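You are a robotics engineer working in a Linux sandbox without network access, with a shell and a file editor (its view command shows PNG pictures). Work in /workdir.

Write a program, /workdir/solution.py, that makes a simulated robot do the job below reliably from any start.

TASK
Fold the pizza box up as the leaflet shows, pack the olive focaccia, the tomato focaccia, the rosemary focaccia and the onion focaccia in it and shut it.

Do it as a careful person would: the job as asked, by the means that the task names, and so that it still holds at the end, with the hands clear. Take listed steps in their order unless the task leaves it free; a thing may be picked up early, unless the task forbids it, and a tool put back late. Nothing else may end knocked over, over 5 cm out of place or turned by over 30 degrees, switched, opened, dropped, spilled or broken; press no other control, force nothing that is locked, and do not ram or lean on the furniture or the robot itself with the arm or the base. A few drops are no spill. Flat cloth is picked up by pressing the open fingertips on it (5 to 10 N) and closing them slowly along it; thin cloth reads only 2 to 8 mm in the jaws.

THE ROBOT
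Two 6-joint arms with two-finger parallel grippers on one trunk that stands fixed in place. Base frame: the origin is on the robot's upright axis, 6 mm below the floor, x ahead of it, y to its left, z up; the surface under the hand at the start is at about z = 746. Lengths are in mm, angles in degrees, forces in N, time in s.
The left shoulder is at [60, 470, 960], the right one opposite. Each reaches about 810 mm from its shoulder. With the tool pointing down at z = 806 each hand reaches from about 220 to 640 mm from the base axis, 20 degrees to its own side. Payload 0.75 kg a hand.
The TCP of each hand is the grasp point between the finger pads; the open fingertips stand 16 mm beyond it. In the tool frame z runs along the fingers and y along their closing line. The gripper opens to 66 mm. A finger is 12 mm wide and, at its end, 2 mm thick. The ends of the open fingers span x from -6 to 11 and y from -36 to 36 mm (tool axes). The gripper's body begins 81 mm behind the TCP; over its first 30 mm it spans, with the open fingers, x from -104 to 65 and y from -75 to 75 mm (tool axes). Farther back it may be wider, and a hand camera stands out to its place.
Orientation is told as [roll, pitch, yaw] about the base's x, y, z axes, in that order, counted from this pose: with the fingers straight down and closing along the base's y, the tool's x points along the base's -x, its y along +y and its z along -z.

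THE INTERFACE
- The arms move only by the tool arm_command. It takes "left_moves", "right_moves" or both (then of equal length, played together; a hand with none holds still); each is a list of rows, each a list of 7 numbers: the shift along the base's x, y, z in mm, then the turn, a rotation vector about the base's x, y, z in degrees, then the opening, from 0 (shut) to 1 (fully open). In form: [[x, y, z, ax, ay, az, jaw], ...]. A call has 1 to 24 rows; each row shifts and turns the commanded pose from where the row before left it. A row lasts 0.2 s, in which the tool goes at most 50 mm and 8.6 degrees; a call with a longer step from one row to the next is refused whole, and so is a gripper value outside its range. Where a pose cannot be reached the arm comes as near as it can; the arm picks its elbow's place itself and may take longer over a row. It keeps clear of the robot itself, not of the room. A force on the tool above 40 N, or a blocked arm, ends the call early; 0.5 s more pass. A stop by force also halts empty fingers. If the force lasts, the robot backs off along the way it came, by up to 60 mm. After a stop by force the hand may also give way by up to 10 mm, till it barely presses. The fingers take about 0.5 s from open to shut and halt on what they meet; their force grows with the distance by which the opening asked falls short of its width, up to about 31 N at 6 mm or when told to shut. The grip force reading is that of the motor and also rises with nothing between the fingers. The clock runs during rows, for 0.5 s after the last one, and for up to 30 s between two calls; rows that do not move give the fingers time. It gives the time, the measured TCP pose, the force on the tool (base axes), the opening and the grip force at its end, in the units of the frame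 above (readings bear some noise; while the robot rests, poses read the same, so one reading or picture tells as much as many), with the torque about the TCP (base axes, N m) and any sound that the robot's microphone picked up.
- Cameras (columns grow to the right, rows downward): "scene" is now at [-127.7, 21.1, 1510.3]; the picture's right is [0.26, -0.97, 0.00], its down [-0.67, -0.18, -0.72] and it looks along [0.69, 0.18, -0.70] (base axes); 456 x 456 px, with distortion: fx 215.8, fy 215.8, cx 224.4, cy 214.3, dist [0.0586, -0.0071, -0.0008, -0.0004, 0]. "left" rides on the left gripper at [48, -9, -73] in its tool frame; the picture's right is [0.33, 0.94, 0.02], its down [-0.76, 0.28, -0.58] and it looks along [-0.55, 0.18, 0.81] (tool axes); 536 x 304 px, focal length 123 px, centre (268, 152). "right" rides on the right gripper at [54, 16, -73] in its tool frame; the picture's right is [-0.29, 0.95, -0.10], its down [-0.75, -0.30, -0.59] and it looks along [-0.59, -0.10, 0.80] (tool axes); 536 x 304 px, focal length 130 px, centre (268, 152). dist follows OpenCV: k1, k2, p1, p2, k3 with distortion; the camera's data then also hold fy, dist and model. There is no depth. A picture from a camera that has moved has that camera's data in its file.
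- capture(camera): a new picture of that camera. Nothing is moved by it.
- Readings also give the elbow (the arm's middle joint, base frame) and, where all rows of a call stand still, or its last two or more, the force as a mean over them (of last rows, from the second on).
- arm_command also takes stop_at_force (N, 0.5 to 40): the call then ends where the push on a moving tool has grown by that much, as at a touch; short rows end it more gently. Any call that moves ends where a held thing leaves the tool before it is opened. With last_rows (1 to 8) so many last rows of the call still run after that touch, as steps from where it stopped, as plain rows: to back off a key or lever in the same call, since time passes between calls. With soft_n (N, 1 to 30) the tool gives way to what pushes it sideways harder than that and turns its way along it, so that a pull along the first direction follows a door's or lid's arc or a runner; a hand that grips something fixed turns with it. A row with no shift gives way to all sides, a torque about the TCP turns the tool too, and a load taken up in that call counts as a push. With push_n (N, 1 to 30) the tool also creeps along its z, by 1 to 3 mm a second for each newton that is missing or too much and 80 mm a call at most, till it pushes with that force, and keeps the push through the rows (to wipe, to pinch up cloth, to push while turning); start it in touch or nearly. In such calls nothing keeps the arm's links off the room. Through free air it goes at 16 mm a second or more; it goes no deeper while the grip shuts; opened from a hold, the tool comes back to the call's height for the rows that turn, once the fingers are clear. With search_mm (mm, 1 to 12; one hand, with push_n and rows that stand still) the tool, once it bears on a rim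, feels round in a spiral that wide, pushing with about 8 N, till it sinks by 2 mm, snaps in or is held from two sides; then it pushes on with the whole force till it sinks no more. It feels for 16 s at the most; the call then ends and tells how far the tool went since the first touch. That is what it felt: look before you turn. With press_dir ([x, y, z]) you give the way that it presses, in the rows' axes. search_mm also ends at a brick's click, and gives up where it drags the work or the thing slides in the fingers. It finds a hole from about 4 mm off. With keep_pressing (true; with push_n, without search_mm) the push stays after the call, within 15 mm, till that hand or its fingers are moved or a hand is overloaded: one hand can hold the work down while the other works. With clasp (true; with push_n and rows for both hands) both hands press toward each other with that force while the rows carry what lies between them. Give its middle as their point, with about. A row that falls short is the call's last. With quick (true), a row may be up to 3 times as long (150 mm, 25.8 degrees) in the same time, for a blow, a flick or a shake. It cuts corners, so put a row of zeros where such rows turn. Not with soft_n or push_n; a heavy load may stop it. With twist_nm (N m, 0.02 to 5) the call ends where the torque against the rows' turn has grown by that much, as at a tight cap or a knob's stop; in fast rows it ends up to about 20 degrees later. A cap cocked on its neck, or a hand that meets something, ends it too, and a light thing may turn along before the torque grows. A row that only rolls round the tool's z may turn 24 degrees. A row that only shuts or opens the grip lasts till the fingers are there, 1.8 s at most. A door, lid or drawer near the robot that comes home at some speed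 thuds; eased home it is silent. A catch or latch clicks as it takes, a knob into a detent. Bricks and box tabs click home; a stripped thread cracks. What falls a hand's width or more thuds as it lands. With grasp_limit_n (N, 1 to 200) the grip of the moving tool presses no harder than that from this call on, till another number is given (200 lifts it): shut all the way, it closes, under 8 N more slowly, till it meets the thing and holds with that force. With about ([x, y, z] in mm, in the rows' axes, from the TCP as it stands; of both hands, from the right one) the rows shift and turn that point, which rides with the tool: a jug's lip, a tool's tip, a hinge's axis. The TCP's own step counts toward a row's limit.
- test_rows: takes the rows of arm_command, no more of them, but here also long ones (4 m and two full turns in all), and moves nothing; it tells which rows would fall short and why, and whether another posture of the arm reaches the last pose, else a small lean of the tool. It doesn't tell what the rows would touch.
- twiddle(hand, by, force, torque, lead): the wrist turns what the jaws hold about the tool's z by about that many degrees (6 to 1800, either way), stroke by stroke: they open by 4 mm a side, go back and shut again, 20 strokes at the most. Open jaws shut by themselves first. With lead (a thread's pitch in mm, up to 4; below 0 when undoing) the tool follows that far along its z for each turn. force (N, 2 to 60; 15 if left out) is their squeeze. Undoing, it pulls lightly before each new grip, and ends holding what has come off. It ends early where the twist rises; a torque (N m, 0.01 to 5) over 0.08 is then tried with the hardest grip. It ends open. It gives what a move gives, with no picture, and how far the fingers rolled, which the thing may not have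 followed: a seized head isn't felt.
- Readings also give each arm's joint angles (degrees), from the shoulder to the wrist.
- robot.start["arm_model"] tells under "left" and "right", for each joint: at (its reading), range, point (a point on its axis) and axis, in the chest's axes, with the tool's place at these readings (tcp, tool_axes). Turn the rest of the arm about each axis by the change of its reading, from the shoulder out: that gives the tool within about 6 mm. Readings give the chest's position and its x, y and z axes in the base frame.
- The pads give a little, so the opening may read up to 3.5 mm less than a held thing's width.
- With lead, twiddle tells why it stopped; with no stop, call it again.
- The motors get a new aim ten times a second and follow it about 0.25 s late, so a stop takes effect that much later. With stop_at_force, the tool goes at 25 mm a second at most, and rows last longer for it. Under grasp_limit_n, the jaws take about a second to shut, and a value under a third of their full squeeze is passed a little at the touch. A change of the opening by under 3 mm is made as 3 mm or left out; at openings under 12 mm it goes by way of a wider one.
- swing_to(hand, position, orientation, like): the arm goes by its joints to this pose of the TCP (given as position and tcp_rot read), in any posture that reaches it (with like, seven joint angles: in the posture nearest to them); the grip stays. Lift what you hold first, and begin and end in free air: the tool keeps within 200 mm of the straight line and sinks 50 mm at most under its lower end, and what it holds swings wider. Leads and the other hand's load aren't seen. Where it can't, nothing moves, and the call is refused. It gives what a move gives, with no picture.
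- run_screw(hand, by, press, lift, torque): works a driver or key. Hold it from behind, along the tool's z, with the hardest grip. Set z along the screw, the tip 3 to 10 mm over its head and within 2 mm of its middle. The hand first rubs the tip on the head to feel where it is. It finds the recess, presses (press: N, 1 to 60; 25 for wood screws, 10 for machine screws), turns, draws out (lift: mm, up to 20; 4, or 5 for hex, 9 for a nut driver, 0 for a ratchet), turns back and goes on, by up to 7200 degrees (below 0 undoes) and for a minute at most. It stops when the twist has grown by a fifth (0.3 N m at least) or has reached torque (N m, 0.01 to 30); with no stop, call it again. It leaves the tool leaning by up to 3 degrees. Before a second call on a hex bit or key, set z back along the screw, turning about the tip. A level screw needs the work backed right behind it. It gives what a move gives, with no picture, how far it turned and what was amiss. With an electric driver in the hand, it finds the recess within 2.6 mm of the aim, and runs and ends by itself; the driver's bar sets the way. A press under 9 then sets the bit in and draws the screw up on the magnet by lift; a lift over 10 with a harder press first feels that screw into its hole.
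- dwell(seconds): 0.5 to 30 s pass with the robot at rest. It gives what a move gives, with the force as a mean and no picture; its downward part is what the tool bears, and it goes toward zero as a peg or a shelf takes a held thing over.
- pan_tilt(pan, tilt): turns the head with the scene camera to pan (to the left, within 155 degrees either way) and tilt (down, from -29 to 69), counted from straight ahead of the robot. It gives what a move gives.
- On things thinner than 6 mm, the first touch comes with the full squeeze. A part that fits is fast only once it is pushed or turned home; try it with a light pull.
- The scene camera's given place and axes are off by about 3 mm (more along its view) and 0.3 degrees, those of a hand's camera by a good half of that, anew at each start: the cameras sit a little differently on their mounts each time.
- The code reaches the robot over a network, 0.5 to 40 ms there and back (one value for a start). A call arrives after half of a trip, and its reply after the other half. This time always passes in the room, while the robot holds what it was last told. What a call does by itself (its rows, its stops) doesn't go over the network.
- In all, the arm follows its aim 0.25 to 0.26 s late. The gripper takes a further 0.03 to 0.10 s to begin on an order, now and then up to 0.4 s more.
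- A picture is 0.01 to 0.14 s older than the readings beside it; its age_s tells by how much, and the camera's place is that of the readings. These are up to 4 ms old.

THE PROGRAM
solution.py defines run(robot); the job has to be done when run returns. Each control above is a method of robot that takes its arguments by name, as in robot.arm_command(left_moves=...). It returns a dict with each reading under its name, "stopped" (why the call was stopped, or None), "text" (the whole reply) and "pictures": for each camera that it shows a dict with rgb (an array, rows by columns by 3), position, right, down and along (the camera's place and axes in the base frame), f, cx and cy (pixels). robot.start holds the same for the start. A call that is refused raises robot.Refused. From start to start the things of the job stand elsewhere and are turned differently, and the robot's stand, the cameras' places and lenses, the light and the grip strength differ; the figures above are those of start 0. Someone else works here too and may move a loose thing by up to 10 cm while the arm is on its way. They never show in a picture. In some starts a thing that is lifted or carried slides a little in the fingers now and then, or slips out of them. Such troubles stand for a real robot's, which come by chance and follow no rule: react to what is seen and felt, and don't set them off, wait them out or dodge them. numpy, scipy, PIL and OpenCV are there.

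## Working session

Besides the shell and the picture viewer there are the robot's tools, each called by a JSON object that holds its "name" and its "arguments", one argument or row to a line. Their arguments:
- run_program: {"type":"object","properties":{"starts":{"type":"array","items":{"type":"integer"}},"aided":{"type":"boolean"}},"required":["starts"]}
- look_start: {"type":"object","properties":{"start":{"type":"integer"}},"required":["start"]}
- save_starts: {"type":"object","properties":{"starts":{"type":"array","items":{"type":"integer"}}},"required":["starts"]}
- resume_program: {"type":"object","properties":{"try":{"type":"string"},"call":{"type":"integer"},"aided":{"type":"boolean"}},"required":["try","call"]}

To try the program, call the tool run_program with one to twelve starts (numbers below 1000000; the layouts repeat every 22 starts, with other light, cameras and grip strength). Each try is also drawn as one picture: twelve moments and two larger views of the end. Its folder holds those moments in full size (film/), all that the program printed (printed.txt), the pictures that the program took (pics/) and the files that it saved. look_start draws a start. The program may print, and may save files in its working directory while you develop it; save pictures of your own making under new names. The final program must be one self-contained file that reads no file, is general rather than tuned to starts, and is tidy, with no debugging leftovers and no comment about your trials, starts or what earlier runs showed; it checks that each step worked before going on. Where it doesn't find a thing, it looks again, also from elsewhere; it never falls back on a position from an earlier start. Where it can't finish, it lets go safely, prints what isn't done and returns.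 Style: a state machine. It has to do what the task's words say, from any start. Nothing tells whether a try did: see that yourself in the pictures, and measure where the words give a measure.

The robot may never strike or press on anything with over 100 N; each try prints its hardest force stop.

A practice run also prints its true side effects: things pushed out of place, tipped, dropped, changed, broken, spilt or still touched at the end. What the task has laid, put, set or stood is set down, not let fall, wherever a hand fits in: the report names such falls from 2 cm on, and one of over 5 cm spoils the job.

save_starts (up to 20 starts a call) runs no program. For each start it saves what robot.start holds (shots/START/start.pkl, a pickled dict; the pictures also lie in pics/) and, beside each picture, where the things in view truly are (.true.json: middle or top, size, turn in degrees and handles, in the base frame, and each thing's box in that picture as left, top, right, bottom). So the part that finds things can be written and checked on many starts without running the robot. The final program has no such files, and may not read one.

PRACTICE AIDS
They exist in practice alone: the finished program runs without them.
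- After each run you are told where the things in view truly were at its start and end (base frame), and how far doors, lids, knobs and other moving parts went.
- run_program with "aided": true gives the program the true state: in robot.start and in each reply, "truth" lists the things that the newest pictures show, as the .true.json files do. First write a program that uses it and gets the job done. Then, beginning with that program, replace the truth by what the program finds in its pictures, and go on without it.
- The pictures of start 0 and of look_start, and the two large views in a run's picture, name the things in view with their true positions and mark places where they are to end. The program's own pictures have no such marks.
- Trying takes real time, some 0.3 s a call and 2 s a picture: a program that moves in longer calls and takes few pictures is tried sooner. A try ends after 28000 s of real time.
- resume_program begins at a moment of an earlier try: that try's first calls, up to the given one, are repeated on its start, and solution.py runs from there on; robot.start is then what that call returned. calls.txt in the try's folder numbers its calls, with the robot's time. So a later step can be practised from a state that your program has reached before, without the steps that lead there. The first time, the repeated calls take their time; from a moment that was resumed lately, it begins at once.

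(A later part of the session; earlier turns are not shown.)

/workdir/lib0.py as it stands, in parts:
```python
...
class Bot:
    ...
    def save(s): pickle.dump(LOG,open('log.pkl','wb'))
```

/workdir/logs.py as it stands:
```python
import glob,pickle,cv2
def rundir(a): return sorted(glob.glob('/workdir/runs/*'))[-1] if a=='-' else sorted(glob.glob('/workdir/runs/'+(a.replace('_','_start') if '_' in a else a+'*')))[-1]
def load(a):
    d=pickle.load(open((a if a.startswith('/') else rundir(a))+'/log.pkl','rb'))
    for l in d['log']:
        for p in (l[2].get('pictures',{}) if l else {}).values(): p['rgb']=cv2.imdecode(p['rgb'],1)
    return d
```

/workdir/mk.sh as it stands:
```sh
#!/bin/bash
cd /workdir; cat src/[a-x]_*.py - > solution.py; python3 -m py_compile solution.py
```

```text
truly, at the start (base frame, mm): pizza box middle [389.0, 184.0, 736.0], turned 8.0 degrees; olive focaccia middle [522.0, -178.0, 756.0], turned 122.0 degrees; pizza box inside top [388.0, 185.0, 738.0], turned 8.0 degrees; tomato focaccia middle [595.0, -137.0, 756.0], turned 152.0 degrees; rosemary focaccia middle [455.0, -140.0, 756.0], turned -134.0 degrees; onion focaccia middle [523.0, -84.0, 756.0], turned 88.0 degrees; pizza box left front ear middle [280.0, 59.0, 736.0], turned to -0.0 degrees (shut 90.0, open 0.0); pizza box left side middle [264.0, 165.0, 736.0], turned to 0.0 degrees (shut 90.0, open 0.0); pizza box front wall middle [404.0, 79.0, 736.0], turned to -0.0 degrees (shut 90.0, open 0.0); pizza box wall top middle [408.0, 52.0, 736.0], turned to -0.0 degrees (shut 90.0, open 0.0); pizza box inner wall middle [412.0, 25.0, 736.0], turned to -0.0 degrees (shut 90.0, open 0.0); serving board middle [517.0, -133.0, 741.0], turned -134.0 degrees; pizza box left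 back ear middle [249.0, 270.0, 736.0], turned to 0.0 degrees (shut 90.0, open 0.0); pizza box back wall middle [374.0, 288.0, 736.0], turned to -0.0 degrees (shut 90.0, open 0.0); pizza box right front ear middle [528.0, 95.0, 736.0], turned to -0.0 degrees (shut 90.0, open 0.0); pizza box right side middle [513.0, 202.0, 736.0], turned to 0.0 degrees (shut 90.0, open 0.0)
truly, at the end (base frame, mm): pizza box middle [388.0, 116.0, 736.0], turned -3.0 degrees; pizza box wall top middle [383.0, 37.0, 784.0], turned to 88.7 degrees (shut 90.0, open 0.0); pizza box front wall middle [383.0, 34.0, 760.0], turned to 89.4 degrees (shut 90.0, open 0.0); pizza box lid flap middle [384.0, 46.0, 763.0], turned to 86.5 degrees (shut 90.0, open 0.0); pizza box inner wall middle [383.0, 41.0, 761.0], turned to 90.4 degrees (shut 90.0, open 0.0); pizza box left lid wing middle [294.0, 125.0, 765.0], turned to 99.7 degrees (shut 90.0, open 0.0); pizza box lid middle [388.0, 123.0, 783.0], turned to 93.2 degrees (shut 90.0, open 0.0); pizza box left side middle [286.0, 122.0, 760.0], turned to 89.6 degrees (shut 90.0, open 0.0); pizza box left back ear middle [318.0, 198.0, 760.0], turned to 90.2 degrees (shut 90.0, open 0.0); pizza box back wall middle [392.0, 198.0, 760.0], turned to 87.5 degrees (shut 90.0, open 0.0); pizza box right side middle [489.0, 110.0, 760.0], turned to 89.6 degrees (shut 90.0, open 0.0); serving board middle [517.0, -133.0, 741.0], turned -134.0 degrees; leaflet middle [651.0, 442.0, 867.0], turned -82.0 degrees
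truly, parts that move: pizza box left front ear turns from 90 (shut) to 0 (open) degrees: -0 at the start, -31.7 to 149.3 on the way, 89.6 at the end; pizza box left side turns from 90 (shut) to 0 (open) degrees: 0 at the start, 0 to 149.5 on the way, 89.6 at the end; pizza box front wall turns from 90 (shut) to 0 (open) degrees: -0 at the start, -0 to 90.9 on the way, 89.4 at the end; pizza box wall top turns from 90 (shut) to 0 (open) degrees: -0 at the start, -0 to 112.6 on the way, 88.7 at the end; pizza box inner wall turns from 90 (shut) to 0 (open) degrees: -0 at the start, -0 to 110.1 on the way, 90.4 at the end; pizza box left back ear turns from 90 (shut) to 0 (open) degrees: 0 at the start, -32.2 to 166.8 on the way, 90.2 at the end; pizza box back wall turns from 90 (shut) to 0 (open) degrees: -0 at the start, -1.6 to 90.7 on the way, 87.5 at the end; pizza box right front ear turns from 90 (shut) to 0 (open) degrees: -0 at the start, -9.6 to 146.1 on the way, 89.6 at the end
Starting over with rolling the front wall over because stopped in row 3 (right hand): the force on the tool passed its limit at 41 N (the readings are from after the stop); the commanded pose is now the measured one.
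The box is folded, holds the four focaccias and is shut.

start 114: the program ran to its end; ended at 1544 s after 753 calls; force stops 0; side effects: onion focaccia broken; picture: runs/092_start114/film.png
truly, at the start (base frame, mm): pizza box middle [447.0, 168.0, 746.0], turned -11.0 degrees; olive focaccia middle [276.0, -319.0, 766.0], turned 147.0 degrees; pizza box inside top [448.0, 169.0, 747.0], turned -11.0 degrees; tomato focaccia middle [362.0, -325.0, 766.0], turned 167.0 degrees; rosemary focaccia middle [384.0, -241.0, 766.0], turned 145.0 degrees; onion focaccia middle [286.0, -219.0, 766.0], turned 100.0 degrees; serving board middle [335.0, -274.0, 750.0], turned -4.0 degrees; pizza box inner wall middle [416.0, 11.0, 746.0], turned to -0.0 degrees (shut 90.0, open 0.0); pizza box wall top middle [421.0, 37.0, 746.0], turned to -0.0 degrees (shut 90.0, open 0.0); pizza box left front ear middle [303.0, 87.0, 746.0], turned to -0.0 degrees (shut 90.0, open 0.0); pizza box front wall middle [426.0, 64.0, 746.0], turned to -0.0 degrees (shut 90.0, open 0.0); pizza box left side middle [324.0, 193.0, 746.0], turned to 0.0 degrees (shut 90.0, open 0.0); pizza box right front ear middle [549.0, 37.0, 746.0], turned to -0.0 degrees (shut 90.0, open 0.0); pizza box right side middle [571.0, 143.0, 746.0], turned to 0.0 degrees (shut 90.0, open 0.0); pizza box left back ear middle [345.0, 296.0, 746.0], turned to 0.0 degrees (shut 90.0, open 0.0); pizza box back wall middle [468.0, 271.0, 746.0], turned to -0.0 degrees (shut 90.0, open 0.0)
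truly, at the end (base frame, mm): pizza box middle [408.0, 12.0, 746.0], turned -17.0 degrees; pizza box wall top middle [385.0, -63.0, 794.0], turned to 88.7 degrees (shut 90.0, open 0.0); pizza box lid flap middle [388.0, -55.0, 777.0], turned to 87.7 degrees (shut 90.0, open 0.0); pizza box front wall middle [384.0, -66.0, 770.0], turned to 89.4 degrees (shut 90.0, open 0.0); pizza box inner wall middle [386.0, -59.0, 771.0], turned to 90.5 degrees (shut 90.0, open 0.0); pizza box lid middle [410.0, 19.0, 795.0], turned to 91.8 degrees (shut 90.0, open 0.0); pizza box left lid wing middle [320.0, 43.0, 777.0], turned to 100.7 degrees (shut 90.0, open 0.0); pizza box left side middle [311.0, 42.0, 770.0], turned to 89.5 degrees (shut 90.0, open 0.0); pizza box left back ear middle [359.0, 109.0, 770.0], turned to 89.6 degrees (shut 90.0, open 0.0); pizza box back wall middle [432.0, 91.0, 770.0], turned to 87.4 degrees (shut 90.0, open 0.0); serving board middle [336.0, -268.0, 750.0], turned -5.0 degrees; pizza box right side middle [505.0, -18.0, 770.0], turned to 89.5 degrees (shut 90.0, open 0.0); leaflet middle [773.0, 250.0, 877.0], turned -107.0 degrees
truly, parts that move: pizza box inner wall turns from 90 (shut) to 0 (open) degrees: -0 at the start, -0 to 108.2 on the way, 90.5 at the end; pizza box wall top turns from 90 (shut) to 0 (open) degrees: -0 at the start, -0 to 118.5 on the way, 88.7 at the end; pizza box left front ear turns from 90 (shut) to 0 (open) degrees: -0 at the start, -24.8 to 150.5 on the way, 89.6 at the end; pizza box front wall turns from 90 (shut) to 0 (open) degrees: -0 at the start, -0 to 91.9 on the way, 89.4 at the end; pizza box left side turns from 90 (shut) to 0 (open) degrees: 0 at the start, 0 to 147.1 on the way, 89.5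 at the end; pizza box right front ear turns from 90 (shut) to 0 (open) degrees: -0 at the start, -13 to 144.8 on the way, 89.6 at the end; pizza box right side turns from 90 (shut) to 0 (open) degrees: 0 at the start, 0 to 142.4 on the way, 89.5 at the end; pizza box left back ear turns from 90 (shut) to 0 (open) degrees: 0 at the start, -25.1 to 167.8 on the way, 89.6 at the end
Starting over with folding in the far wing because the far wing did not fold flat.
Starting over with packing the focaccias because the focaccia is not between the fingers.
Starting over with packing the focaccias because the focaccia is not between the fingers.
The box is folded, holds the four focaccias and is shut.

start 115: the program ran to its end; ended at 1416 s after 696 calls; force stops 0; side effects: none; picture: runs/092_start115/film.png
truly, at the start (base frame, mm): pizza box middle [437.0, 228.0, 746.0], turned 15.0 degrees; olive focaccia middle [386.0, -192.0, 766.0], turned -72.0 degrees; pizza box inside top [437.0, 230.0, 747.0], turned 15.0 degrees; tomato focaccia middle [499.0, -148.0, 766.0], turned 164.0 degrees; rosemary focaccia middle [416.0, -117.0, 766.0], turned 152.0 degrees; onion focaccia middle [472.0, -242.0, 766.0], turned 10.0 degrees; pizza box left side middle [316.0, 195.0, 746.0], turned to 0.0 degrees (shut 90.0, open 0.0); pizza box left front ear middle [344.0, 91.0, 746.0], turned to -0.0 degrees (shut 90.0, open 0.0); pizza box front wall middle [465.0, 126.0, 746.0], turned to -0.0 degrees (shut 90.0, open 0.0); pizza box wall top middle [472.0, 100.0, 746.0], turned to -0.0 degrees (shut 90.0, open 0.0); pizza box inner wall middle [479.0, 74.0, 746.0], turned to -0.0 degrees (shut 90.0, open 0.0); pizza box left back ear middle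 [288.0, 296.0, 746.0], turned to 0.0 degrees (shut 90.0, open 0.0); pizza box back wall middle [409.0, 330.0, 746.0], turned to -0.0 degrees (shut 90.0, open 0.0); pizza box right side middle [558.0, 261.0, 746.0], turned to 0.0 degrees (shut 90.0, open 0.0); pizza box right front ear middle [587.0, 158.0, 746.0], turned to -0.0 degrees (shut 90.0, open 0.0); serving board middle [444.0, -171.0, 750.0], turned -125.0 degrees
truly, at the end (base frame, mm): pizza box middle [387.0, 133.0, 746.0], turned -4.0 degrees; pizza box wall top middle [381.0, 55.0, 794.0], turned to 89.2 degrees (shut 90.0, open 0.0); pizza box lid flap middle [382.0, 63.0, 778.0], turned to 88.3 degrees (shut 90.0, open 0.0); pizza box front wall middle [381.0, 51.0, 770.0], turned to 89.4 degrees (shut 90.0, open 0.0); pizza box inner wall middle [382.0, 59.0, 770.0], turned to 90.0 degrees (shut 90.0, open 0.0); pizza box left lid wing middle [293.0, 143.0, 777.0], turned to 100.3 degrees (shut 90.0, open 0.0); pizza box lid middle [387.0, 140.0, 796.0], turned to 91.1 degrees (shut 90.0, open 0.0); pizza box left side middle [285.0, 140.0, 770.0], turned to 89.6 degrees (shut 90.0, open 0.0); pizza box back wall middle [392.0, 216.0, 770.0], turned to 87.5 degrees (shut 90.0, open 0.0); pizza box right side middle [488.0, 126.0, 770.0], turned to 89.5 degrees (shut 90.0, open 0.0); serving board middle [444.0, -171.0, 750.0], turned -125.0 degrees
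truly, parts that move: pizza box left side turns from 90 (shut) to 0 (open) degrees: 0 at the start, 0 to 147.9 on the way, 89.6 at the end; pizza box left front ear turns from 90 (shut) to 0 (open) degrees: -0 at the start, -27.3 to 149 on the way, 89.6 at the end; pizza box front wall turns from 90 (shut) to 0 (open) degrees: -0 at the start, -0 to 91 on the way, 89.4 at the end; pizza box wall top turns from 90 (shut) to 0 (open) degrees: -0 at the start, -0 to 115.4 on the way, 89.2 at the end; pizza box inner wall turns from 90 (shut) to 0 (open) degrees: -0 at the start, -0 to 109.4 on the way, 90 at the end; pizza box left back ear turns from 90 (shut) to 0 (open) degrees: 0 at the start, -27.6 to 163.2 on the way, 91.3 at the end; pizza box back wall turns from 90 (shut) to 0 (open) degrees: -0 at the start, -1.6 to 90.6 on the way, 87.5 at the end; pizza box right side turns from 90 (shut) to 0 (open) degrees: 0 at the start, 0 to 141.6 on the way, 89.5 at the end
The box is folded, holds the four focaccias and is shut.

start 116: the program ran to its end; ended at 1390 s after 706 calls; force stops 0; side effects: none; picture: runs/092_start116/film.png
truly, at the start (base frame, mm): pizza box middle [307.0, 136.0, 734.0], turned -42.0 degrees; olive focaccia middle [427.0, -198.0, 754.0], turned -163.0 degrees; pizza box inside top [308.0, 137.0, 735.0], turned -42.0 degrees; tomato focaccia middle [546.0, -176.0, 754.0], turned 7.0 degrees; rosemary focaccia middle [501.0, -260.0, 754.0], turned 165.0 degrees; onion focaccia middle [509.0, -106.0, 754.0], turned -126.0 degrees; serving board middle [498.0, -182.0, 738.0], turned -39.0 degrees; pizza box right side middle [400.0, 52.0, 734.0], turned to 0.0 degrees (shut 90.0, open 0.0); pizza box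 back wall middle [378.0, 215.0, 734.0], turned to -0.0 degrees (shut 90.0, open 0.0); pizza box front wall middle [236.0, 57.0, 734.0], turned to -0.0 degrees (shut 90.0, open 0.0); pizza box right back ear middle [471.0, 130.0, 734.0], turned to 0.0 degrees (shut 90.0, open 0.0); pizza box wall top middle [218.0, 37.0, 734.0], turned to -0.0 degrees (shut 90.0, open 0.0); pizza box right front ear middle [328.0, -28.0, 734.0], turned to -0.0 degrees (shut 90.0, open 0.0); pizza box left side middle [214.0, 220.0, 734.0], turned to 0.0 degrees (shut 90.0, open 0.0); pizza box inner wall middle [200.0, 17.0, 734.0], turned to 0.0 degrees (shut 90.0, open 0.0); pizza box left back ear middle [284.0, 298.0, 734.0], turned to 0.0 degrees (shut 90.0, open 0.0)
truly, at the end (base frame, mm): pizza box wall top middle [388.0, -7.0, 782.0], turned to 90.5 degrees (shut 90.0, open 0.0); pizza box front wall middle [388.0, -10.0, 758.0], turned to 89.4 degrees (shut 90.0, open 0.0); pizza box inner wall middle [387.0, -3.0, 758.0], turned to 88.7 degrees (shut 90.0, open 0.0); pizza box lid flap middle [387.0, 1.0, 756.0], turned to 85.7 degrees (shut 90.0, open 0.0); pizza box left lid wing middle [289.0, 71.0, 760.0], turned to 99.4 degrees (shut 90.0, open 0.0); pizza box left side middle [282.0, 67.0, 758.0], turned to 89.6 degrees (shut 90.0, open 0.0); pizza box lid middle [383.0, 78.0, 778.0], turned to 94.2 degrees (shut 90.0, open 0.0); pizza box back wall middle [379.0, 154.0, 758.0], turned to 88.3 degrees (shut 90.0, open 0.0); pizza box right side middle [484.0, 77.0, 758.0], turned to 91.6 degrees (shut 90.0, open 0.0); serving board middle [498.0, -182.0, 738.0], turned -39.0 degrees; leaflet middle [701.0, 267.0, 865.0], turned -95.0 degrees
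truly, parts that move: pizza box right side turns from 90 (shut) to 0 (open) degrees: 0 at the start, 0 to 142.2 on the way, 91.6 at the end; pizza box back wall turns from 90 (shut) to 0 (open) degrees: -0 at the start, -1.6 to 90.8 on the way, 88.3 at the end; pizza box front wall turns from 90 (shut) to 0 (open) degrees: -0 at the start, -0.1 to 90.5 on the way, 89.4 at the end; pizza box right back ear turns from 90 (shut) to 0 (open) degrees: 0 at the start, -13 to 164.2 on the way, 89.5 at the end; pizza box wall top turns from 90 (shut) to 0 (open) degrees: -0 at the start, -0 to 117.6 on the way, 90.5 at the end; pizza box right front ear turns from 90 (shut) to 0 (open) degrees: -0 at the start, -12.7 to 148.4 on the way, 89.6 at the end; pizza box left side turns from 90 (shut) to 0 (open) degrees: 0 at the start, 0 to 147 on the way, 89.6 at the end; pizza box inner wall turns from 90 (shut) to 0 (open) degrees: 0 at the start, 0 to 104.3 on the way, 88.7 at the end
The box is folded, holds the four focaccias and is shut.

start 117: the program ran to its end; ended at 1625 s after 814 calls; force stops 0; side effects: none; picture: runs/092_start117/film.png
truly, at the start (base frame, mm): pizza box middle [338.0, 206.0, 749.0], turned 5.0 degrees; olive focaccia middle [453.0, -164.0, 770.0], turned 16.0 degrees; pizza box inside top [338.0, 208.0, 751.0], turned 5.0 degrees; tomato focaccia middle [343.0, -134.0, 770.0], turned -170.0 degrees; rosemary focaccia middle [369.0, -199.0, 770.0], turned 128.0 degrees; onion focaccia middle [427.0, -94.0, 770.0], turned 176.0 degrees; pizza box front wall middle [347.0, 100.0, 749.0], turned to -0.0 degrees (shut 90.0, open 0.0); serving board middle [403.0, -130.0, 753.0], turned 109.0 degrees; pizza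 box wall top middle [349.0, 73.0, 749.0], turned to -0.0 degrees (shut 90.0, open 0.0); pizza box left side middle [213.0, 196.0, 749.0], turned to 0.0 degrees (shut 90.0, open 0.0); pizza box left front ear middle [222.0, 89.0, 749.0], turned to -0.0 degrees (shut 90.0, open 0.0); pizza box inner wall middle [351.0, 46.0, 749.0], turned to -0.0 degrees (shut 90.0, open 0.0); pizza box back wall middle [330.0, 311.0, 749.0], turned to -0.0 degrees (shut 90.0, open 0.0); pizza box right side middle [464.0, 216.0, 749.0], turned to 0.0 degrees (shut 90.0, open 0.0); pizza box right front ear middle [472.0, 109.0, 749.0], turned to -0.0 degrees (shut 90.0, open 0.0); pizza box left back ear middle [205.0, 301.0, 749.0], turned to 0.0 degrees (shut 90.0, open 0.0)
truly, at the end (base frame, mm): pizza box middle [382.0, 187.0, 749.0], turned 0.0 degrees; pizza box wall top middle [381.0, 109.0, 797.0], turned to 85.7 degrees (shut 90.0, open 0.0); pizza box lid flap middle [381.0, 117.0, 777.0], turned to 87.3 degrees (shut 90.0, open 0.0); pizza box front wall middle [381.0, 105.0, 773.0], turned to 89.4 degrees (shut 90.0, open 0.0); pizza box inner wall middle [381.0, 113.0, 774.0], turned to 93.4 degrees (shut 90.0, open 0.0); pizza box left lid wing middle [288.0, 192.0, 779.0], turned to 99.6 degrees (shut 90.0, open 0.0); pizza box lid middle [382.0, 194.0, 797.0], turned to 92.4 degrees (shut 90.0, open 0.0); pizza box left side middle [280.0, 188.0, 773.0], turned to 89.7 degrees (shut 90.0, open 0.0); pizza box back wall middle [383.0, 270.0, 773.0], turned to 87.6 degrees (shut 90.0, open 0.0); pizza box right side middle [484.0, 186.0, 773.0], turned to 89.7 degrees (shut 90.0, open 0.0); serving board middle [403.0, -130.0, 753.0], turned 109.0 degrees
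truly, parts that move: pizza box front wall turns from 90 (shut) to 0 (open) degrees: -0 at the start, -0 to 91.1 on the way, 89.4 at the end; pizza box wall top turns from 90 (shut) to 0 (open) degrees: -0 at the start, -0 to 98.4 on the way, 85.7 at the end; pizza box left side turns from 90 (shut) to 0 (open) degrees: 0 at the start, 0 to 147.2 on the way, 89.7 at the end; pizza box left front ear turns from 90 (shut) to 0 (open) degrees: -0 at the start, -25.2 to 147.3 on the way, 89.6 at the end; pizza box inner wall turns from 90 (shut) to 0 (open) degrees: -0 at the start, -0 to 103.2 on the way, 93.4 at the end; pizza box back wall turns from 90 (shut) to 0 (open) degrees: -0 at the start, -1.6 to 90.7 on the way, 87.6 at the end; pizza box right side turns from 90 (shut) to 0 (open) degrees: 0 at the start, 0 to 142.6 on the way, 89.7 at the end; pizza box right front ear turns from 90 (shut) to 0 (open) degrees: -0 at the start, -13.5 to 147.4 on the way, 89.6 at the end
Starting over with raising the near side because the finger slipped off the near side.
Starting over with raising the near side because the finger slipped off the near side.
Starting over with folding in the far wing because the far wing did not fold flat.
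The box is folded, holds the four focaccias and is shut.

start 118: the program ran to its end; ended at 1349 s after 687 calls; force stops 0; side effects: none; picture: runs/092_start118/film.png
truly, at the start (base frame, mm): pizza box middle [287.0, 71.0, 738.0], turned -10.0 degrees; olive focaccia middle [463.0, -203.0, 759.0], turned 144.0 degrees; pizza box inside top [287.0, 72.0, 740.0], turned -10.0 degrees; tomato focaccia middle [510.0, -279.0, 759.0], turned -14.0 degrees; rosemary focaccia middle [401.0, -312.0, 759.0], turned 91.0 degrees; onion focaccia middle [384.0, -228.0, 759.0], turned 156.0 degrees; serving board middle [439.0, -249.0, 743.0], turned -63.0 degrees; pizza box front wall middle [269.0, -34.0, 738.0], turned to -0.0 degrees (shut 90.0, open 0.0); pizza box wall top middle [264.0, -61.0, 738.0], turned to -0.0 degrees (shut 90.0, open 0.0); pizza box inner wall middle [260.0, -87.0, 738.0], turned to -0.0 degrees (shut 90.0, open 0.0); pizza box right front ear middle [392.0, -57.0, 738.0], turned to -0.0 degrees (shut 90.0, open 0.0); pizza box right side middle [411.0, 49.0, 738.0], turned to 0.0 degrees (shut 90.0, open 0.0); pizza box left side middle [163.0, 92.0, 738.0], turned to 0.0 degrees (shut 90.0, open 0.0); pizza box back wall middle [305.0, 175.0, 738.0], turned to -0.0 degrees (shut 90.0, open 0.0); pizza box right back ear middle [429.0, 153.0, 738.0], turned to 0.0 degrees (shut 90.0, open 0.0); pizza box left back ear middle [181.0, 196.0, 738.0], turned to 0.0 degrees (shut 90.0, open 0.0)
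truly, at the end (base frame, mm): pizza box inside top [382.0, 1.0, 740.0], turned 1.0 degrees; pizza box wall top middle [383.0, -79.0, 787.0], turned to 89.9 degrees (shut 90.0, open 0.0); pizza box front wall middle [383.0, -83.0, 763.0], turned to 89.4 degrees (shut 90.0, open 0.0); pizza box inner wall middle [383.0, -76.0, 763.0], turned to 89.2 degrees (shut 90.0, open 0.0); pizza box lid flap middle [383.0, -71.0, 762.0], turned to 85.5 degrees (shut 90.0, open 0.0); pizza box lid middle [382.0, 6.0, 784.0], turned to 94.2 degrees (shut 90.0, open 0.0); pizza box left lid wing middle [288.0, 2.0, 766.0], turned to 100.7 degrees (shut 90.0, open 0.0); pizza box left side middle [281.0, -2.0, 763.0], turned to 91.4 degrees (shut 90.0, open 0.0); pizza box back wall middle [380.0, 82.0, 763.0], turned to 87.7 degrees (shut 90.0, open 0.0); serving board middle [439.0, -249.0, 743.0], turned -63.0 degrees; pizza box right side middle [483.0, 1.0, 763.0], turned to 89.6 degrees (shut 90.0, open 0.0); leaflet middle [700.0, 72.0, 870.0], turned -89.0 degrees
truly, parts that move: pizza box front wall turns from 90 (shut) to 0 (open) degrees: -0 at the start, -0 to 91.3 on the way, 89.4 at the end; pizza box wall top turns from 90 (shut) to 0 (open) degrees: -0 at the start, -0 to 120.8 on the way, 89.9 at the end; pizza box inner wall turns from 90 (shut) to 0 (open) degrees: -0 at the start, -0 to 109.7 on the way, 89.2 at the end; pizza box right front ear turns from 90 (shut) to 0 (open) degrees: -0 at the start, -18 to 149.8 on the way, 89.6 at the end; pizza box right side turns from 90 (shut) to 0 (open) degrees: 0 at the start, 0 to 144.5 on the way, 89.6 at the end; pizza box left side turns from 90 (shut) to 0 (open) degrees: 0 at the start, 0 to 145.7 on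 the way, 91.4 at the end; pizza box back wall turns from 90 (shut) to 0 (open) degrees: -0 at the start, -1.4 to 90.7 on the way, 87.7 at the end; pizza box right back ear turns from 90 (shut) to 0 (open) degrees: 0 at the start, -18.3 to 158.8 on the way, 90.8 at the end
Starting over with packing the focaccias because the focaccia is not between the fingers.
The box is folded, holds the four focaccias and is shut.

start 119: the program ran to its end; ended at 1263 s after 626 calls; force stops 0; side effects: none; picture: runs/092_start119/film.png
truly, at the start (base frame, mm): pizza box middle [368.0, 198.0, 735.0], turned 10.0 degrees; olive focaccia middle [498.0, -159.0, 755.0], turned -115.0 degrees; pizza box inside top [368.0, 200.0, 736.0], turned 10.0 degrees; tomato focaccia middle [626.0, -181.0, 755.0], turned -114.0 degrees; rosemary focaccia middle [579.0, -102.0, 755.0], turned -40.0 degrees; onion focaccia middle [555.0, -226.0, 755.0], turned 64.0 degrees; pizza box front wall middle [387.0, 94.0, 735.0], turned to -0.0 degrees (shut 90.0, open 0.0); pizza box wall top middle [392.0, 67.0, 735.0], turned to -0.0 degrees (shut 90.0, open 0.0); pizza box inner wall middle [397.0, 41.0, 735.0], turned to -0.0 degrees (shut 90.0, open 0.0); pizza box right side middle [492.0, 220.0, 735.0], turned to 0.0 degrees (shut 90.0, open 0.0); pizza box right front ear middle [511.0, 115.0, 735.0], turned to -0.0 degrees (shut 90.0, open 0.0); pizza box left side middle [245.0, 176.0, 735.0], turned to 0.0 degrees (shut 90.0, open 0.0); pizza box back wall middle [350.0, 302.0, 735.0], turned to -0.0 degrees (shut 90.0, open 0.0); pizza box left front ear middle [264.0, 70.0, 735.0], turned to -0.0 degrees (shut 90.0, open 0.0); pizza box right back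 ear middle [473.0, 324.0, 735.0], turned to 0.0 degrees (shut 90.0, open 0.0); pizza box left back ear middle [226.0, 279.0, 735.0], turned to 0.0 degrees (shut 90.0, open 0.0)
truly, at the end (base frame, mm): pizza box wall top middle [385.0, -75.0, 783.0], turned to 88.3 degrees (shut 90.0, open 0.0); pizza box front wall middle [385.0, -78.0, 759.0], turned to 89.4 degrees (shut 90.0, open 0.0); pizza box inner wall middle [385.0, -71.0, 760.0], turned to 90.8 degrees (shut 90.0, open 0.0); pizza box lid middle [384.0, 9.0, 780.0], turned to 92.9 degrees (shut 90.0, open 0.0); pizza box left lid wing middle [290.0, 6.0, 761.0], turned to 99.7 degrees (shut 90.0, open 0.0); pizza box left side middle [283.0, 3.0, 759.0], turned to 91.4 degrees (shut 90.0, open 0.0); pizza box back wall middle [384.0, 85.0, 759.0], turned to 89.5 degrees (shut 90.0, open 0.0); pizza box right side middle [486.0, 4.0, 759.0], turned to 89.5 degrees (shut 90.0, open 0.0); serving board middle [567.0, -171.0, 740.0], turned 42.0 degrees
truly, parts that move: pizza box front wall turns from 90 (shut) to 0 (open) degrees: -0 at the start, -0 to 90.6 on the way, 89.4 at the end; pizza box wall top turns from 90 (shut) to 0 (open) degrees: -0 at the start, -0 to 121 on the way, 88.3 at the end; pizza box inner wall turns from 90 (shut) to 0 (open) degrees: -0 at the start, -0 to 108.2 on the way, 90.8 at the end; pizza box right side turns from 90 (shut) to 0 (open) degrees: 0 at the start, 0 to 140.1 on the way, 89.5 at the end; pizza box right front ear turns from 90 (shut) to 0 (open) degrees: -0 at the start, -8.3 to 147.9 on the way, 89.6 at the end; pizza box left side turns from 90 (shut) to 0 (open) degrees: 0 at the start, 0 to 148.5 on the way, 91.4 at the end; pizza box back wall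 turns from 90 (shut) to 0 (open) degrees: -0 at the start, -1.6 to 90.7 on the way, 89.5 at the end; pizza box left front ear turns from 90 (shut) to 0 (open) degrees: -0 at the start, -28.2 to 152.7 on the way, 89.6 at the end
The box is folded, holds the four focaccias and is shut.

start 120: the program ran to its end; ended at 1271 s after 625 calls; force stops 0; side effects: none; picture: runs/092_start120/film.png
truly, at the start (base frame, mm): pizza box middle [379.0, 25.0, 741.0], turned 7.0 degrees; olive focaccia middle [634.0, -271.0, 763.0], turned -174.0 degrees; pizza box inside top [379.0, 27.0, 742.0], turned 7.0 degrees; tomato focaccia middle [567.0, -156.0, 763.0], turned 77.0 degrees; rosemary focaccia middle [542.0, -240.0, 763.0], turned -26.0 degrees; onion focaccia middle [657.0, -198.0, 763.0], turned -34.0 degrees; pizza box back wall middle [367.0, 130.0, 741.0], turned to -0.0 degrees (shut 90.0, open 0.0); pizza box left side middle [254.0, 10.0, 741.0], turned to 0.0 degrees (shut 90.0, open 0.0); pizza box left back ear middle [242.0, 115.0, 741.0], turned to 0.0 degrees (shut 90.0, open 0.0); pizza box front wall middle [391.0, -80.0, 741.0], turned to -0.0 degrees (shut 90.0, open 0.0); pizza box right side middle [504.0, 40.0, 741.0], turned to 0.0 degrees (shut 90.0, open 0.0); pizza box right back ear middle [492.0, 144.0, 741.0], turned to 0.0 degrees (shut 90.0, open 0.0); pizza box wall top middle [394.0, -107.0, 741.0], turned to -0.0 degrees (shut 90.0, open 0.0); pizza box left front ear middle [267.0, -96.0, 741.0], turned to -0.0 degrees (shut 90.0, open 0.0); pizza box lid middle [355.0, 230.0, 741.0], turned to 0.0 degrees (shut 90.0, open 0.0); pizza box inner wall middle [398.0, -134.0, 741.0], turned to -0.0 degrees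 (shut 90.0, open 0.0)
truly, at the end (base frame, mm): pizza box middle [391.0, 5.0, 741.0], turned -3.0 degrees; pizza box wall top middle [387.0, -74.0, 789.0], turned to 89.3 degrees (shut 90.0, open 0.0); pizza box lid flap middle [388.0, -65.0, 769.0], turned to 87.0 degrees (shut 90.0, open 0.0); pizza box front wall middle [387.0, -77.0, 765.0], turned to 89.4 degrees (shut 90.0, open 0.0); pizza box inner wall middle [388.0, -70.0, 765.0], turned to 89.9 degrees (shut 90.0, open 0.0); pizza box left lid wing middle [298.0, 14.0, 771.0], turned to 101.0 degrees (shut 90.0, open 0.0); pizza box lid middle [392.0, 12.0, 789.0], turned to 92.6 degrees (shut 90.0, open 0.0); pizza box left side middle [290.0, 10.0, 765.0], turned to 89.5 degrees (shut 90.0, open 0.0); pizza box left back ear middle [321.0, 87.0, 765.0], turned to 89.4 degrees (shut 90.0, open 0.0); pizza box back wall middle [396.0, 87.0, 765.0], turned to 87.4 degrees (shut 90.0, open 0.0); pizza box right side middle [493.0, -1.0, 765.0], turned to 89.5 degrees (shut 90.0, open 0.0); serving board middle [605.0, -211.0, 746.0], turned 84.0 degrees; leaflet middle [727.0, 154.0, 872.0], turned -86.0 degrees
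truly, parts that move: pizza box back wall turns from 90 (shut) to 0 (open) degrees: -0 at the start, -1.5 to 90.7 on the way, 87.4 at the end; pizza box left side turns from 90 (shut) to 0 (open) degrees: 0 at the start, 0 to 148.4 on the way, 89.5 at the end; pizza box left back ear turns from 90 (shut) to 0 (open) degrees: 0 at the start, -28 to 167.3 on the way, 89.4 at the end; pizza box front wall turns from 90 (shut) to 0 (open) degrees: -0 at the start, -0 to 91.1 on the way, 89.4 at the end; pizza box right side turns from 90 (shut) to 0 (open) degrees: 0 at the start, 0 to 138.3 on the way, 89.5 at the end; pizza box right back ear turns from 90 (shut) to 0 (open) degrees: 0 at the start, -5.7 to 159.7 on the way, 89.4 at the end; pizza box wall top turns from 90 (shut) to 0 (open) degrees: -0 at the start, -0 to 122.1 on the way, 89.3 at the end; pizza box left front ear turns from 90 (shut) to 0 (open) degrees: -0 at the start, -27.9 to 148.4 on the way, 89.6 at the end
The box is folded, holds the four focaccias and is shut.
```

```bash
cd /workdir; ls runs/092_start111; ls runs/092_start111/pics | wc -l; sed -n 1,5p runs/092_start111/calls.txt | cut -c1-400; grep -n "3.5" runs/092_start111/calls.txt | head -3 | cut -c1-300; cat det.py; cat res.py; cat src/x_dev.py
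```

```text
calls.txt
film
film.png
pics
printed.txt
solution.py
338
1 0.8 s swing_to
2 1.5 s swing_to
3 6.2 s arm_command
4 6.2 s capture
5 13.7 s arm_command
23:23 59.2 s capture
155:155 345.5 s arm_command
161:161 365.0 s arm_command
import sys,logs,re
a,b=int(sys.argv[2]),int(sys.argv[3])
for l in open(logs.rundir(sys.argv[1])+'/detail.txt'):
    m=re.search(r'\d+',l)
    if m and a<=int(m[0])<=b and (len(sys.argv)<5 or re.search(sys.argv[4],l)): print(l,end='')
"""res.py RUN N: appends the saved state at call N of a run to solution.py"""
import logs,sys,pickle,base64
m=pickle.load(open(logs.rundir(sys.argv[1])+'/log.pkl','rb'))['marks'];n=int(sys.argv[2])
if n not in m: sys.exit(f'marks: {list(m)}')
open('/workdir/solution.py','a').write(f'\nRESUME=({n},{base64.b85encode(m[n])!r})\n')
def wrap(a, period=360.0):
    return (a + period / 2) % period - period / 2
_furnish=Room.furnish
def _f(self,pieces):
    self.pieces=pieces;_furnish(self,pieces)
Room.furnish=_f
import pickle
np.set_printoptions(precision=0,suppress=True,linewidth=200)
SH={'front wall':'front','wall top':'top','inner wall':'inner','left front ear':'near front ear','right front ear':'far front ear','left side':'near side','right side':'far side','back wall':'back','left back ear':'near back ear','right back ear':'far back ear','lid':'lid','left lid wing':'near wing','right lid wing':'far wing','lid flap':'flap'}
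def short(k): return ''.join(w[0] for w in k.split()) if ' ' in k else k
PIV={'front':(0,-81.5),'near side':(-101.5,0),'far side':(101.5,0),'back':(0,81.5)}
class Spy:
    def __init__(s,r):
        s.r=r;s.start=r.start;s.Refused=r.Refused;s.last=r.start;s.truth=[];s.log=[];s.n=0;s.things={};s.angles={};s.pose=None;s.tr(r.start);s.said={}
    def tr(s,o):
        if 'truth' not in o: return
        s.truth=o['truth'];s.angles.update({SH[t['name'][10:]]:t['now'] for t in s.truth if 'now' in t})
        T={t['name']:t for t in s.truth};s.things.update(T)
        if 'pizza box' not in T: return
        b=T['pizza box'];A=[(0,0)];B=[b['centre'][:2]];s.tilt=b['tilt']
        for n,t in T.items():
            k=SH.get(n[10:])
            if k in PIV: A.append(PIV[k]);B.append(t['pivot'][:2])
        A=np.array(A);B=np.array(B);a=A-A.mean(0);c=B-B.mean(0)
        s.yaw=y=atan2d((a[:,0]*c[:,1]-a[:,1]*c[:,0]).sum(),(a*c).sum()) if len(A)>2 else b['yaw']
        s.pose=frame(rz(y),[*(B.mean(0)-rz(y)[:2,:2]@A.mean(0)),b['centre'][2]-.3])
        if 'pizza box lid' in T and 'pizza box back wall' not in T:
            p=apply(inverse(s.pose),T['pizza box lid']['pivot']);s.angles['back']=atan2d(p[2],p[1]-81.5)
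            p=apply(inverse(s.pose),T['pizza box lid']['centre']);l=s.angles['lid'];s.angles['back']=atan2d(p[2],p[1]-81.5)-atan2d(76.4*sind(l),48.2+76.4*cosd(l))
    def __getattr__(s,n):
        def f(**kw):
            o=getattr(s.r,n)(**kw);s.n+=1
            if 'left_position' in o: s.last=o
            s.tr(o)
            for k,v in o.items():
                if not any(w in k for w in('left_','right_','chest','head','allow','truth','pictures','text','taken','so far')) and k not in('t','stopped'): say(f'   !! {s.n} {k} {v}')
            s.log.append((n,kw,{k:v for k,v in o.items() if k!='text'},s.last,s.pose,dict(s.angles)));return o
        return f
    def state(s):
        ch={k:v for k,v in s.angles.items() if abs(v-s.said.get(k,0))>=1};s.said.update(ch)
        return (f"{s.pose[:2,3]}y{s.yaw:.0f}"+(f" tilt{s.tilt:.0f} " if s.tilt>.5 else ' ') if s.pose is not None else '')+' '.join(f'{short(k)}={v:.0f}' for k,v in sorted(ch.items()))
LOUD=[0];QUIET=[0];PEEK=[0];AID=[0];DETAIL=[];LOOKS=[];SHOTS={};OFF=[np.eye(4)]
def say(t,loud=0):
    t=' '.join(t.replace('. ',' ').replace('.]',']').split()).replace('[ ','[');DETAIL.append(t)
    if loud or LOUD[0]: print(t)
def food(): return {n[:2]:(OFF[0]@frame(rz(t['yaw']),t['centre']),t) for n,t in S.things.items() if n.endswith('focaccia') and 'goal' not in n}
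def note(tag,h=None,peek=0,**k):
    t=''
    if peek and PEEK[0]: S.capture(camera=OTHER[h]);S.capture(camera='scene') if PEEK[0]>1 else 0
    if tag is not None and not isinstance(tag,str): tag=str(tag)
    if tag=='shot': k['shot'].n=S.n;SHOTS[S.n]=dict(pose=k['shot'].pose,robot=J.arms.balls(),food=food(),level=J.box.pose[2,3]);return
    if tag=='calibrated':
        x=k['x'];B=J.box.pose@frame(rz(x[3]),x[:3])
        if S.pose is not None: OFF[0]=B@inverse(S.pose);t=f'off{B[:3,3]-S.pose[:3,3]}'
        say(f"#{S.n} CAL {t} L{x[10:16]} R{x[22:28]} {np.percentile(np.abs(np.concatenate(k['misses'])),70):.2f}",1);return
    if tag=='mark':
        A.wait(.5);mark()
        if J.number>=LAST[0]: raise Halt
        return
    if tag=='did': S.said.update(dict.fromkeys(STEPS[J.number].result,999));tag=f'DID {J.number} {STEPS[J.number].skill}'
    if tag in('look','glance'):
        true=Box(OFF[0]@S.pose,S.angles) if S.pose is not None else None
        LOOKS.append(dict(n=[s.n for s in k['shots']],expect=(J.box.pose,J.box.angle),true=true and (true.pose,true.angle),tilt=getattr(S,'tilt',0),busy=set(J.busy),step=J.number,tag=tag,doubtful=k['doubtful'],trust=k['trust'],est=(k['box'].pose,k['box'].angle)))
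        B=k['box'];t=f"#{S.n} {tag} m{k['match']:.2f} "
        if true:
            E=inverse(true.pose)@B.pose;t+=f"e{E[:2,3]}{atan2d(E[1,0],E[0,0]):.1f} "+' '.join(f'{short(n)}={B.angle[n]:.0f}/{true.angle[n]:.0f}' for n in PANELS if abs(B.angle[n]-true.angle[n])>6 and true.angle[n]>-5)
            if AID[0]: true.pose[2,3]=J.box.pose[2,3];B.pose,B.angle=true.pose,true.angle
        else: t+=f"{B.pose[:2,3]}{B.yaw():.0f} "+' '.join(f'{short(n)}={B.angle[n]:.0f}' for n in [*k['doubtful'],*B.springy()])
        say(t)
        return
    if tag=='piece':
        P=k.pop('piece');N,(F,_)=min(food().items() or [('?',(P,0))],key=lambda f:apart(f[1][0],P));D=inverse(F)@P;t=f'{N} err{D[:3,3]} {wrap(atan2d(D[1,0],D[0,0]),180):.0f}'
    if k.pop('food',0):
        for n,(F,tr) in food().items():
            D=inverse(J.box.pose)@F
            if abs(D[1,3])<120: t+=f" {n}{D[:3,3]}{wrap(atan2d(D[1,0],D[0,0])-90,180):.0f}"+(f"t{tr['tilt']}" if tr['tilt'] else '')
    if h:
        a=J.arms[h];B=inverse(J.box.pose);t+=f'{h[0]}{apply(B,a.tip())} off{apply(B,a.tip())-apply(B@a.goal,TIP)} F{B[:3,:3]@a.force} w{a.width:.0f}'
    t+=''.join(f' {a}={np.round(b,1)}' for a,b in k.items())
    say(f'#{S.n} {tag} {t} {S.state()}',tag[:2].isupper() and tag not in('GRASP','SET') and (not QUIET[0] or tag[:3]=='TRO'))
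MARKS={}
def mark():
    MARKS[S.n]=pickle.dumps(dict(arms={h:A[h].__dict__ for h in SIDE},box=(J.box.pose,J.box.angle),off=OFF[0],angles=S.angles,things=S.things,pose=S.pose,
        job={k:v for k,v in J.__dict__.items() if k not in('robot','arms','box','room','planner')},room={k:v for k,v in J.room.__dict__.items() if k not in('distance',)}))
RESUME=None
def run(robot):
    global S,A,J
    import zlib,base64
    S=Spy(robot);J=Job(S);A=J.arms
    if RESUME:
        m=pickle.loads(zlib.decompress(base64.b85decode(RESUME[1])));S.n=RESUME[0];S.log=[None]*S.n
        for h in SIDE: A[h].__dict__.update(m['arms'][h])
        J.box=Box(*m['box']);OFF[0]=m['off'];S.angles=m['angles'];S.said=dict(S.angles);S.things=m['things'];S.pose=m['pose'];J.__dict__.update(m['job'])
        J.room=Room.__new__(Room);J.room.__dict__.update(m['room']);J.room.furnish(J.room.pieces)
    try: trial()
    except Trouble as e: S.capture(camera='scene');note('TROUBLE '+str(e)[:90])
    finally:
        if QUIET[0]: print([l for l in DETAIL if ' DID ' in l or ' CAL ' in l][-1:])
        for l in S.log:
            for p in (l[2].get('pictures',{}) if l else {}).values(): p['rgb']=cv2.imencode('.png',p['rgb'])[1]
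        pickle.dump(dict(log=S.log,looks=LOOKS,shots=SHOTS,marks={n:zlib.compress(m) for n,m in MARKS.items()}),open('log.pkl','wb'));open('detail.txt','w').write('\n'.join(DETAIL)+'\n')
class Halt(Exception): pass
LAST=[99]
def steps(last=99):
    LAST[0]=last
    if J.room: J.planner=Planner(J.room)
    try: J.run(State.PLACE if J.room else State.SURVEY)
    except Halt: pass
```

```bash
cd /workdir; for s in 111 114 118; do echo == $s; tail -n 290 runs/092_start$s/calls.txt | awk '{printf "%s%s ", $1, substr($4,1,1)}'; echo; done; ls runs/092_start111/pics | tail -100 | grep png | tr '\n' ' '; cat mont.py; cat mkq.sh
```

```text
== 111
461a 462a 463a 464a 465a 466a 467a 468a 469a 470d 471a 472a 473c 474a 475c 476c 477a 478a 479a 480a 481a 482d 483a 484a 485a 486a 487a 488a 489a 490a 491a 492a 493d 494a 495a 496a 497a 498c 499a 500c 501c 502a 503a 504a 505a 506a 507a 508a 509d 510a 511a 512a 513a 514a 515a 516a 517a 518a 519a 520d 521a 522a 523a 524a 525c 526a 527c 528c 529a 530a 531a 532a 533a 534d 535a 536a 537a 538a 539c 540a 541c 542c 543a 544a 545a 546c 547a 548c 549a 550c 551a 552a 553a 554a 555a 556d 557a 558a 559a 560a 561a 562a 563a 564a 565a 566a 567c 568a 569c 570a 571c 572a 573a 574a 575a 576a 577a 578d 579a 580s 581s 582a 583a 584a 585c 586c 587c 588a 589a 590c 591c 592c 593a 594c 595a 596c 597a 598c 599a 600a 601a 602a 603a 604a 605a 606a 607d 608a 609a 610a 611c 612c 613c 614a 615a 616c 617c 618c 619a 620a 621c 622a 623c 624a 625a 626c 627a 628a 629a 630a 631a 632a 633d 634a 635a 636a 637a 638a 639a 640a 641a 642a 643a 644a 645a 646a 647c 648a 649c 650a 651c 652a 653a 654a 655a 656d 657a 658a 659a 660a 661a 662a 663a 664a 665a 666a 667c 668a 669c 670a 671c 672a 673a 674a 675a 676d 677a 678a 679a 680a 681a 682a 683a 684a 685a 686c 687a 688a 689c 690c 691c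 692a 693a 694a 695a 696c 697c 698a 699a 700a 701a 702a 703a 704a 705a 706a 707c 708c 709c 710a 711a 712a 713c 714c 715a 716a 717a 718a 719a 720a 721a 722a 723a 724a 725a 726a 727a 728a 729a 730a 731a 732a 733a 734a 735a 736a 737a 738a 739a 740d 741a 742a 743a 744a 745c 746a 747a 748c 749c 750c 
== 114
464a 465c 466c 467c 468a 469c 470a 471a 472c 473c 474c 475a 476c 477c 478a 479a 480a 481a 482a 483a 484a 485a 486a 487a 488a 489d 490a 491a 492a 493a 494c 495a 496c 497c 498a 499a 500a 501a 502a 503a 504d 505a 506a 507a 508a 509a 510a 511a 512a 513a 514a 515s 516s 517a 518a 519d 520a 521a 522a 523a 524c 525a 526c 527c 528a 529a 530a 531a 532a 533d 534a 535a 536a 537a 538c 539a 540c 541c 542a 543a 544a 545a 546c 547c 548a 549a 550a 551a 552a 553a 554a 555a 556a 557c 558c 559c 560a 561c 562a 563c 564a 565c 566a 567a 568a 569a 570d 571a 572a 573a 574a 575a 576a 577a 578a 579a 580a 581c 582a 583c 584a 585c 586a 587a 588a 589a 590a 591a 592a 593d 594a 595a 596a 597c 598c 599c 600a 601a 602c 603c 604c 605a 606c 607a 608c 609a 610a 611c 612a 613a 614a 615a 616a 617a 618a 619d 620a 621a 622a 623a 624a 625a 626a 627a 628a 629a 630a 631c 632a 633c 634a 635c 636a 637a 638a 639a 640a 641d 642a 643a 644a 645a 646a 647a 648a 649c 650a 651c 652a 653c 654a 655a 656a 657c 658a 659a 660a 661c 662a 663a 664a 665a 666a 667a 668a 669a 670d 671a 672a 673a 674c 675c 676c 677a 678a 679a 680c 681c 682c 683a 684a 685c 686a 687c 688a 689a 690c 691a 692a 693a 694a 695a 696a 697d 698a 699a 700a 701a 702a 703a 704a 705a 706c 707a 708a 709c 710c 711c 712a 713a 714a 715c 716c 717a 718a 719a 720a 721a 722a 723a 724a 725a 726a 727a 728a 729a 730a 731a 732a 733a 734a 735a 736a 737a 738a 739a 740a 741a 742a 743d 744a 745a 746a 747a 748c 749a 750a 751c 752c 753c 
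== 118
398c 399c 400a 401a 402a 403a 404a 405a 406a 407a 408d 409a 410a 411c 412a 413c 414c 415a 416a 417a 418a 419c 420c 421a 422a 423a 424a 425a 426a 427a 428a 429a 430a 431c 432c 433c 434a 435c 436c 437a 438a 439a 440a 441a 442a 443a 444a 445a 446a 447a 448a 449d 450a 451a 452a 453a 454a 455a 456a 457a 458a 459a 460a 461a 462d 463a 464a 465a 466a 467c 468a 469c 470c 471a 472a 473a 474a 475a 476a 477d 478a 479a 480a 481a 482a 483a 484a 485a 486a 487a 488s 489s 490a 491a 492s 493s 494a 495a 496d 497a 498a 499a 500a 501c 502a 503c 504c 505a 506a 507a 508a 509a 510a 511d 512a 513a 514a 515a 516c 517a 518c 519c 520a 521a 522a 523c 524a 525c 526a 527c 528a 529a 530a 531a 532a 533a 534d 535a 536a 537a 538a 539a 540a 541a 542a 543a 544a 545a 546c 547a 548c 549a 550c 551a 552a 553a 554a 555a 556a 557a 558a 559d 560a 561a 562a 563a 564a 565a 566a 567a 568a 569a 570c 571a 572c 573a 574c 575a 576a 577a 578a 579a 580a 581d 582a 583a 584a 585a 586a 587a 588a 589a 590a 591a 592a 593c 594a 595c 596a 597c 598a 599a 600a 601a 602a 603d 604a 605a 606a 607c 608c 609c 610a 611a 612c 613c 614c 615a 616c 617a 618c 619a 620c 621a 622a 623a 624a 625a 626a 627a 628a 629d 630a 631a 632a 633a 634a 635a 636a 637a 638a 639a 640a 641c 642a 643a 644c 645c 646c 647a 648a 649a 650c 651c 652a 653a 654a 655a 656a 657a 658a 659a 660a 661a 662a 663a 664a 665a 666a 667a 668a 669a 670a 671a 672a 673a 674a 675a 676a 677d 678a 679a 680a 681a 682c 683a 684a 685c 686c 687c 
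571_left.png 572_scene.png 583_left.png 585_left.png 586_scene.png 590_right.png 592_right.png 594_right.png 611_right.png 613_right.png 616_right.png 630_left.png 631_right.png 632_scene.png 635_left.png 636_right.png 637_scene.png 639_right.png 641_right.png 643_right.png 656_left.png 657_right.png 658_scene.png 661_left.png 662_right.png 663_scene.png 666_right.png 668_right.png 671_right.png 692_right.png 694_right.png 696_right.png 713_right.png 715_right.png 717_right.png 732_right.png 735_left.png 736_right.png 737_scene.png 742_left.png 743_scene.png 753_left.png 754_right.png 755_scene.png 759_right.png 760_scene.png 791_left.png 794_left.png 795_right.png 796_scene.png import sys,pickle,glob,numpy as np,cv2
from PIL import Image
import logs;d=sys.argv[1];L=logs.load(d)['log'];W=eval('np.r_[%s]'%sys.argv[2]);ims=[]
for i,l in enumerate(L):
    if l and l[0]=='capture' and i+1 in W and (len(sys.argv)<4 or l[1]['camera'][0] in sys.argv[3]):
        c=l[1]['camera'];im=l[2]['pictures'][c]['rgb']
        if c=='scene':
            from cam import proj
            u,v=proj(l[2]['pictures'][c],[380,150,790])[0].astype(int);im=cv2.resize(im[v-51:v+51,max(0,u-90):u+90],(536,304),interpolation=cv2.INTER_CUBIC)
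        else: im=im[::-1,::-1]
        im=(255*(im/255.)**.8).astype('uint8').copy();cv2.putText(im,f'#{i+1} {c}',(4,296),0,.55,(255,255,0),2);ims.append(im)
print(d,len(ims));ims+=[ims[0]*0]*(-len(ims)%3)
Image.fromarray(np.vstack([np.hstack(ims[i:i+3]) for i in range(0,len(ims),3)])).save('/workdir/pics/m.png')
#!/bin/bash
./mk.sh <<'E'

def trial():
    global TRIES
    TRIES=4;QUIET[0]=1;steps()
E
```

```bash
cd /workdir; cat > pm.py <<'E'
"""pm.py RUNDIR from to [cams]: montage of a run's pics"""
import sys,glob,os,json,numpy as np,cv2
from PIL import Image
d=glob.glob(f'/workdir/runs/{sys.argv[1].replace("_","_start")}')[0];W=eval('np.r_[%s]'%sys.argv[2]);ims=[]
for f in sorted(glob.glob(d+'/pics/*.png')):
    n,c=os.path.basename(f)[:-4].split('_')
    if int(n) in W and (len(sys.argv)<4 or c[0] in sys.argv[3]):
        im=np.array(Image.open(f).convert('RGB'))
        if c=='scene': im=cv2.resize(im[160:330,100:400],(536,304),interpolation=cv2.INTER_CUBIC)
        else: im=im[::-1,::-1]
        im=(255*(im/255.)**.8).astype('uint8').copy();cv2.putText(im,f'{n} {c}',(4,296),0,.55,(255,255,0),2);ims.append(im)
print(d,len(ims));ims+=[ims[0]*0]*(-len(ims)%3)
Image.fromarray(np.vstack([np.hstack(ims[i:i+3]) for i in range(0,len(ims),3)])).save('/workdir/pics/m.png')
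E
python3 pm.py 092_111 586:672 r
```

```text
/workdir/runs/092_start111 16
```

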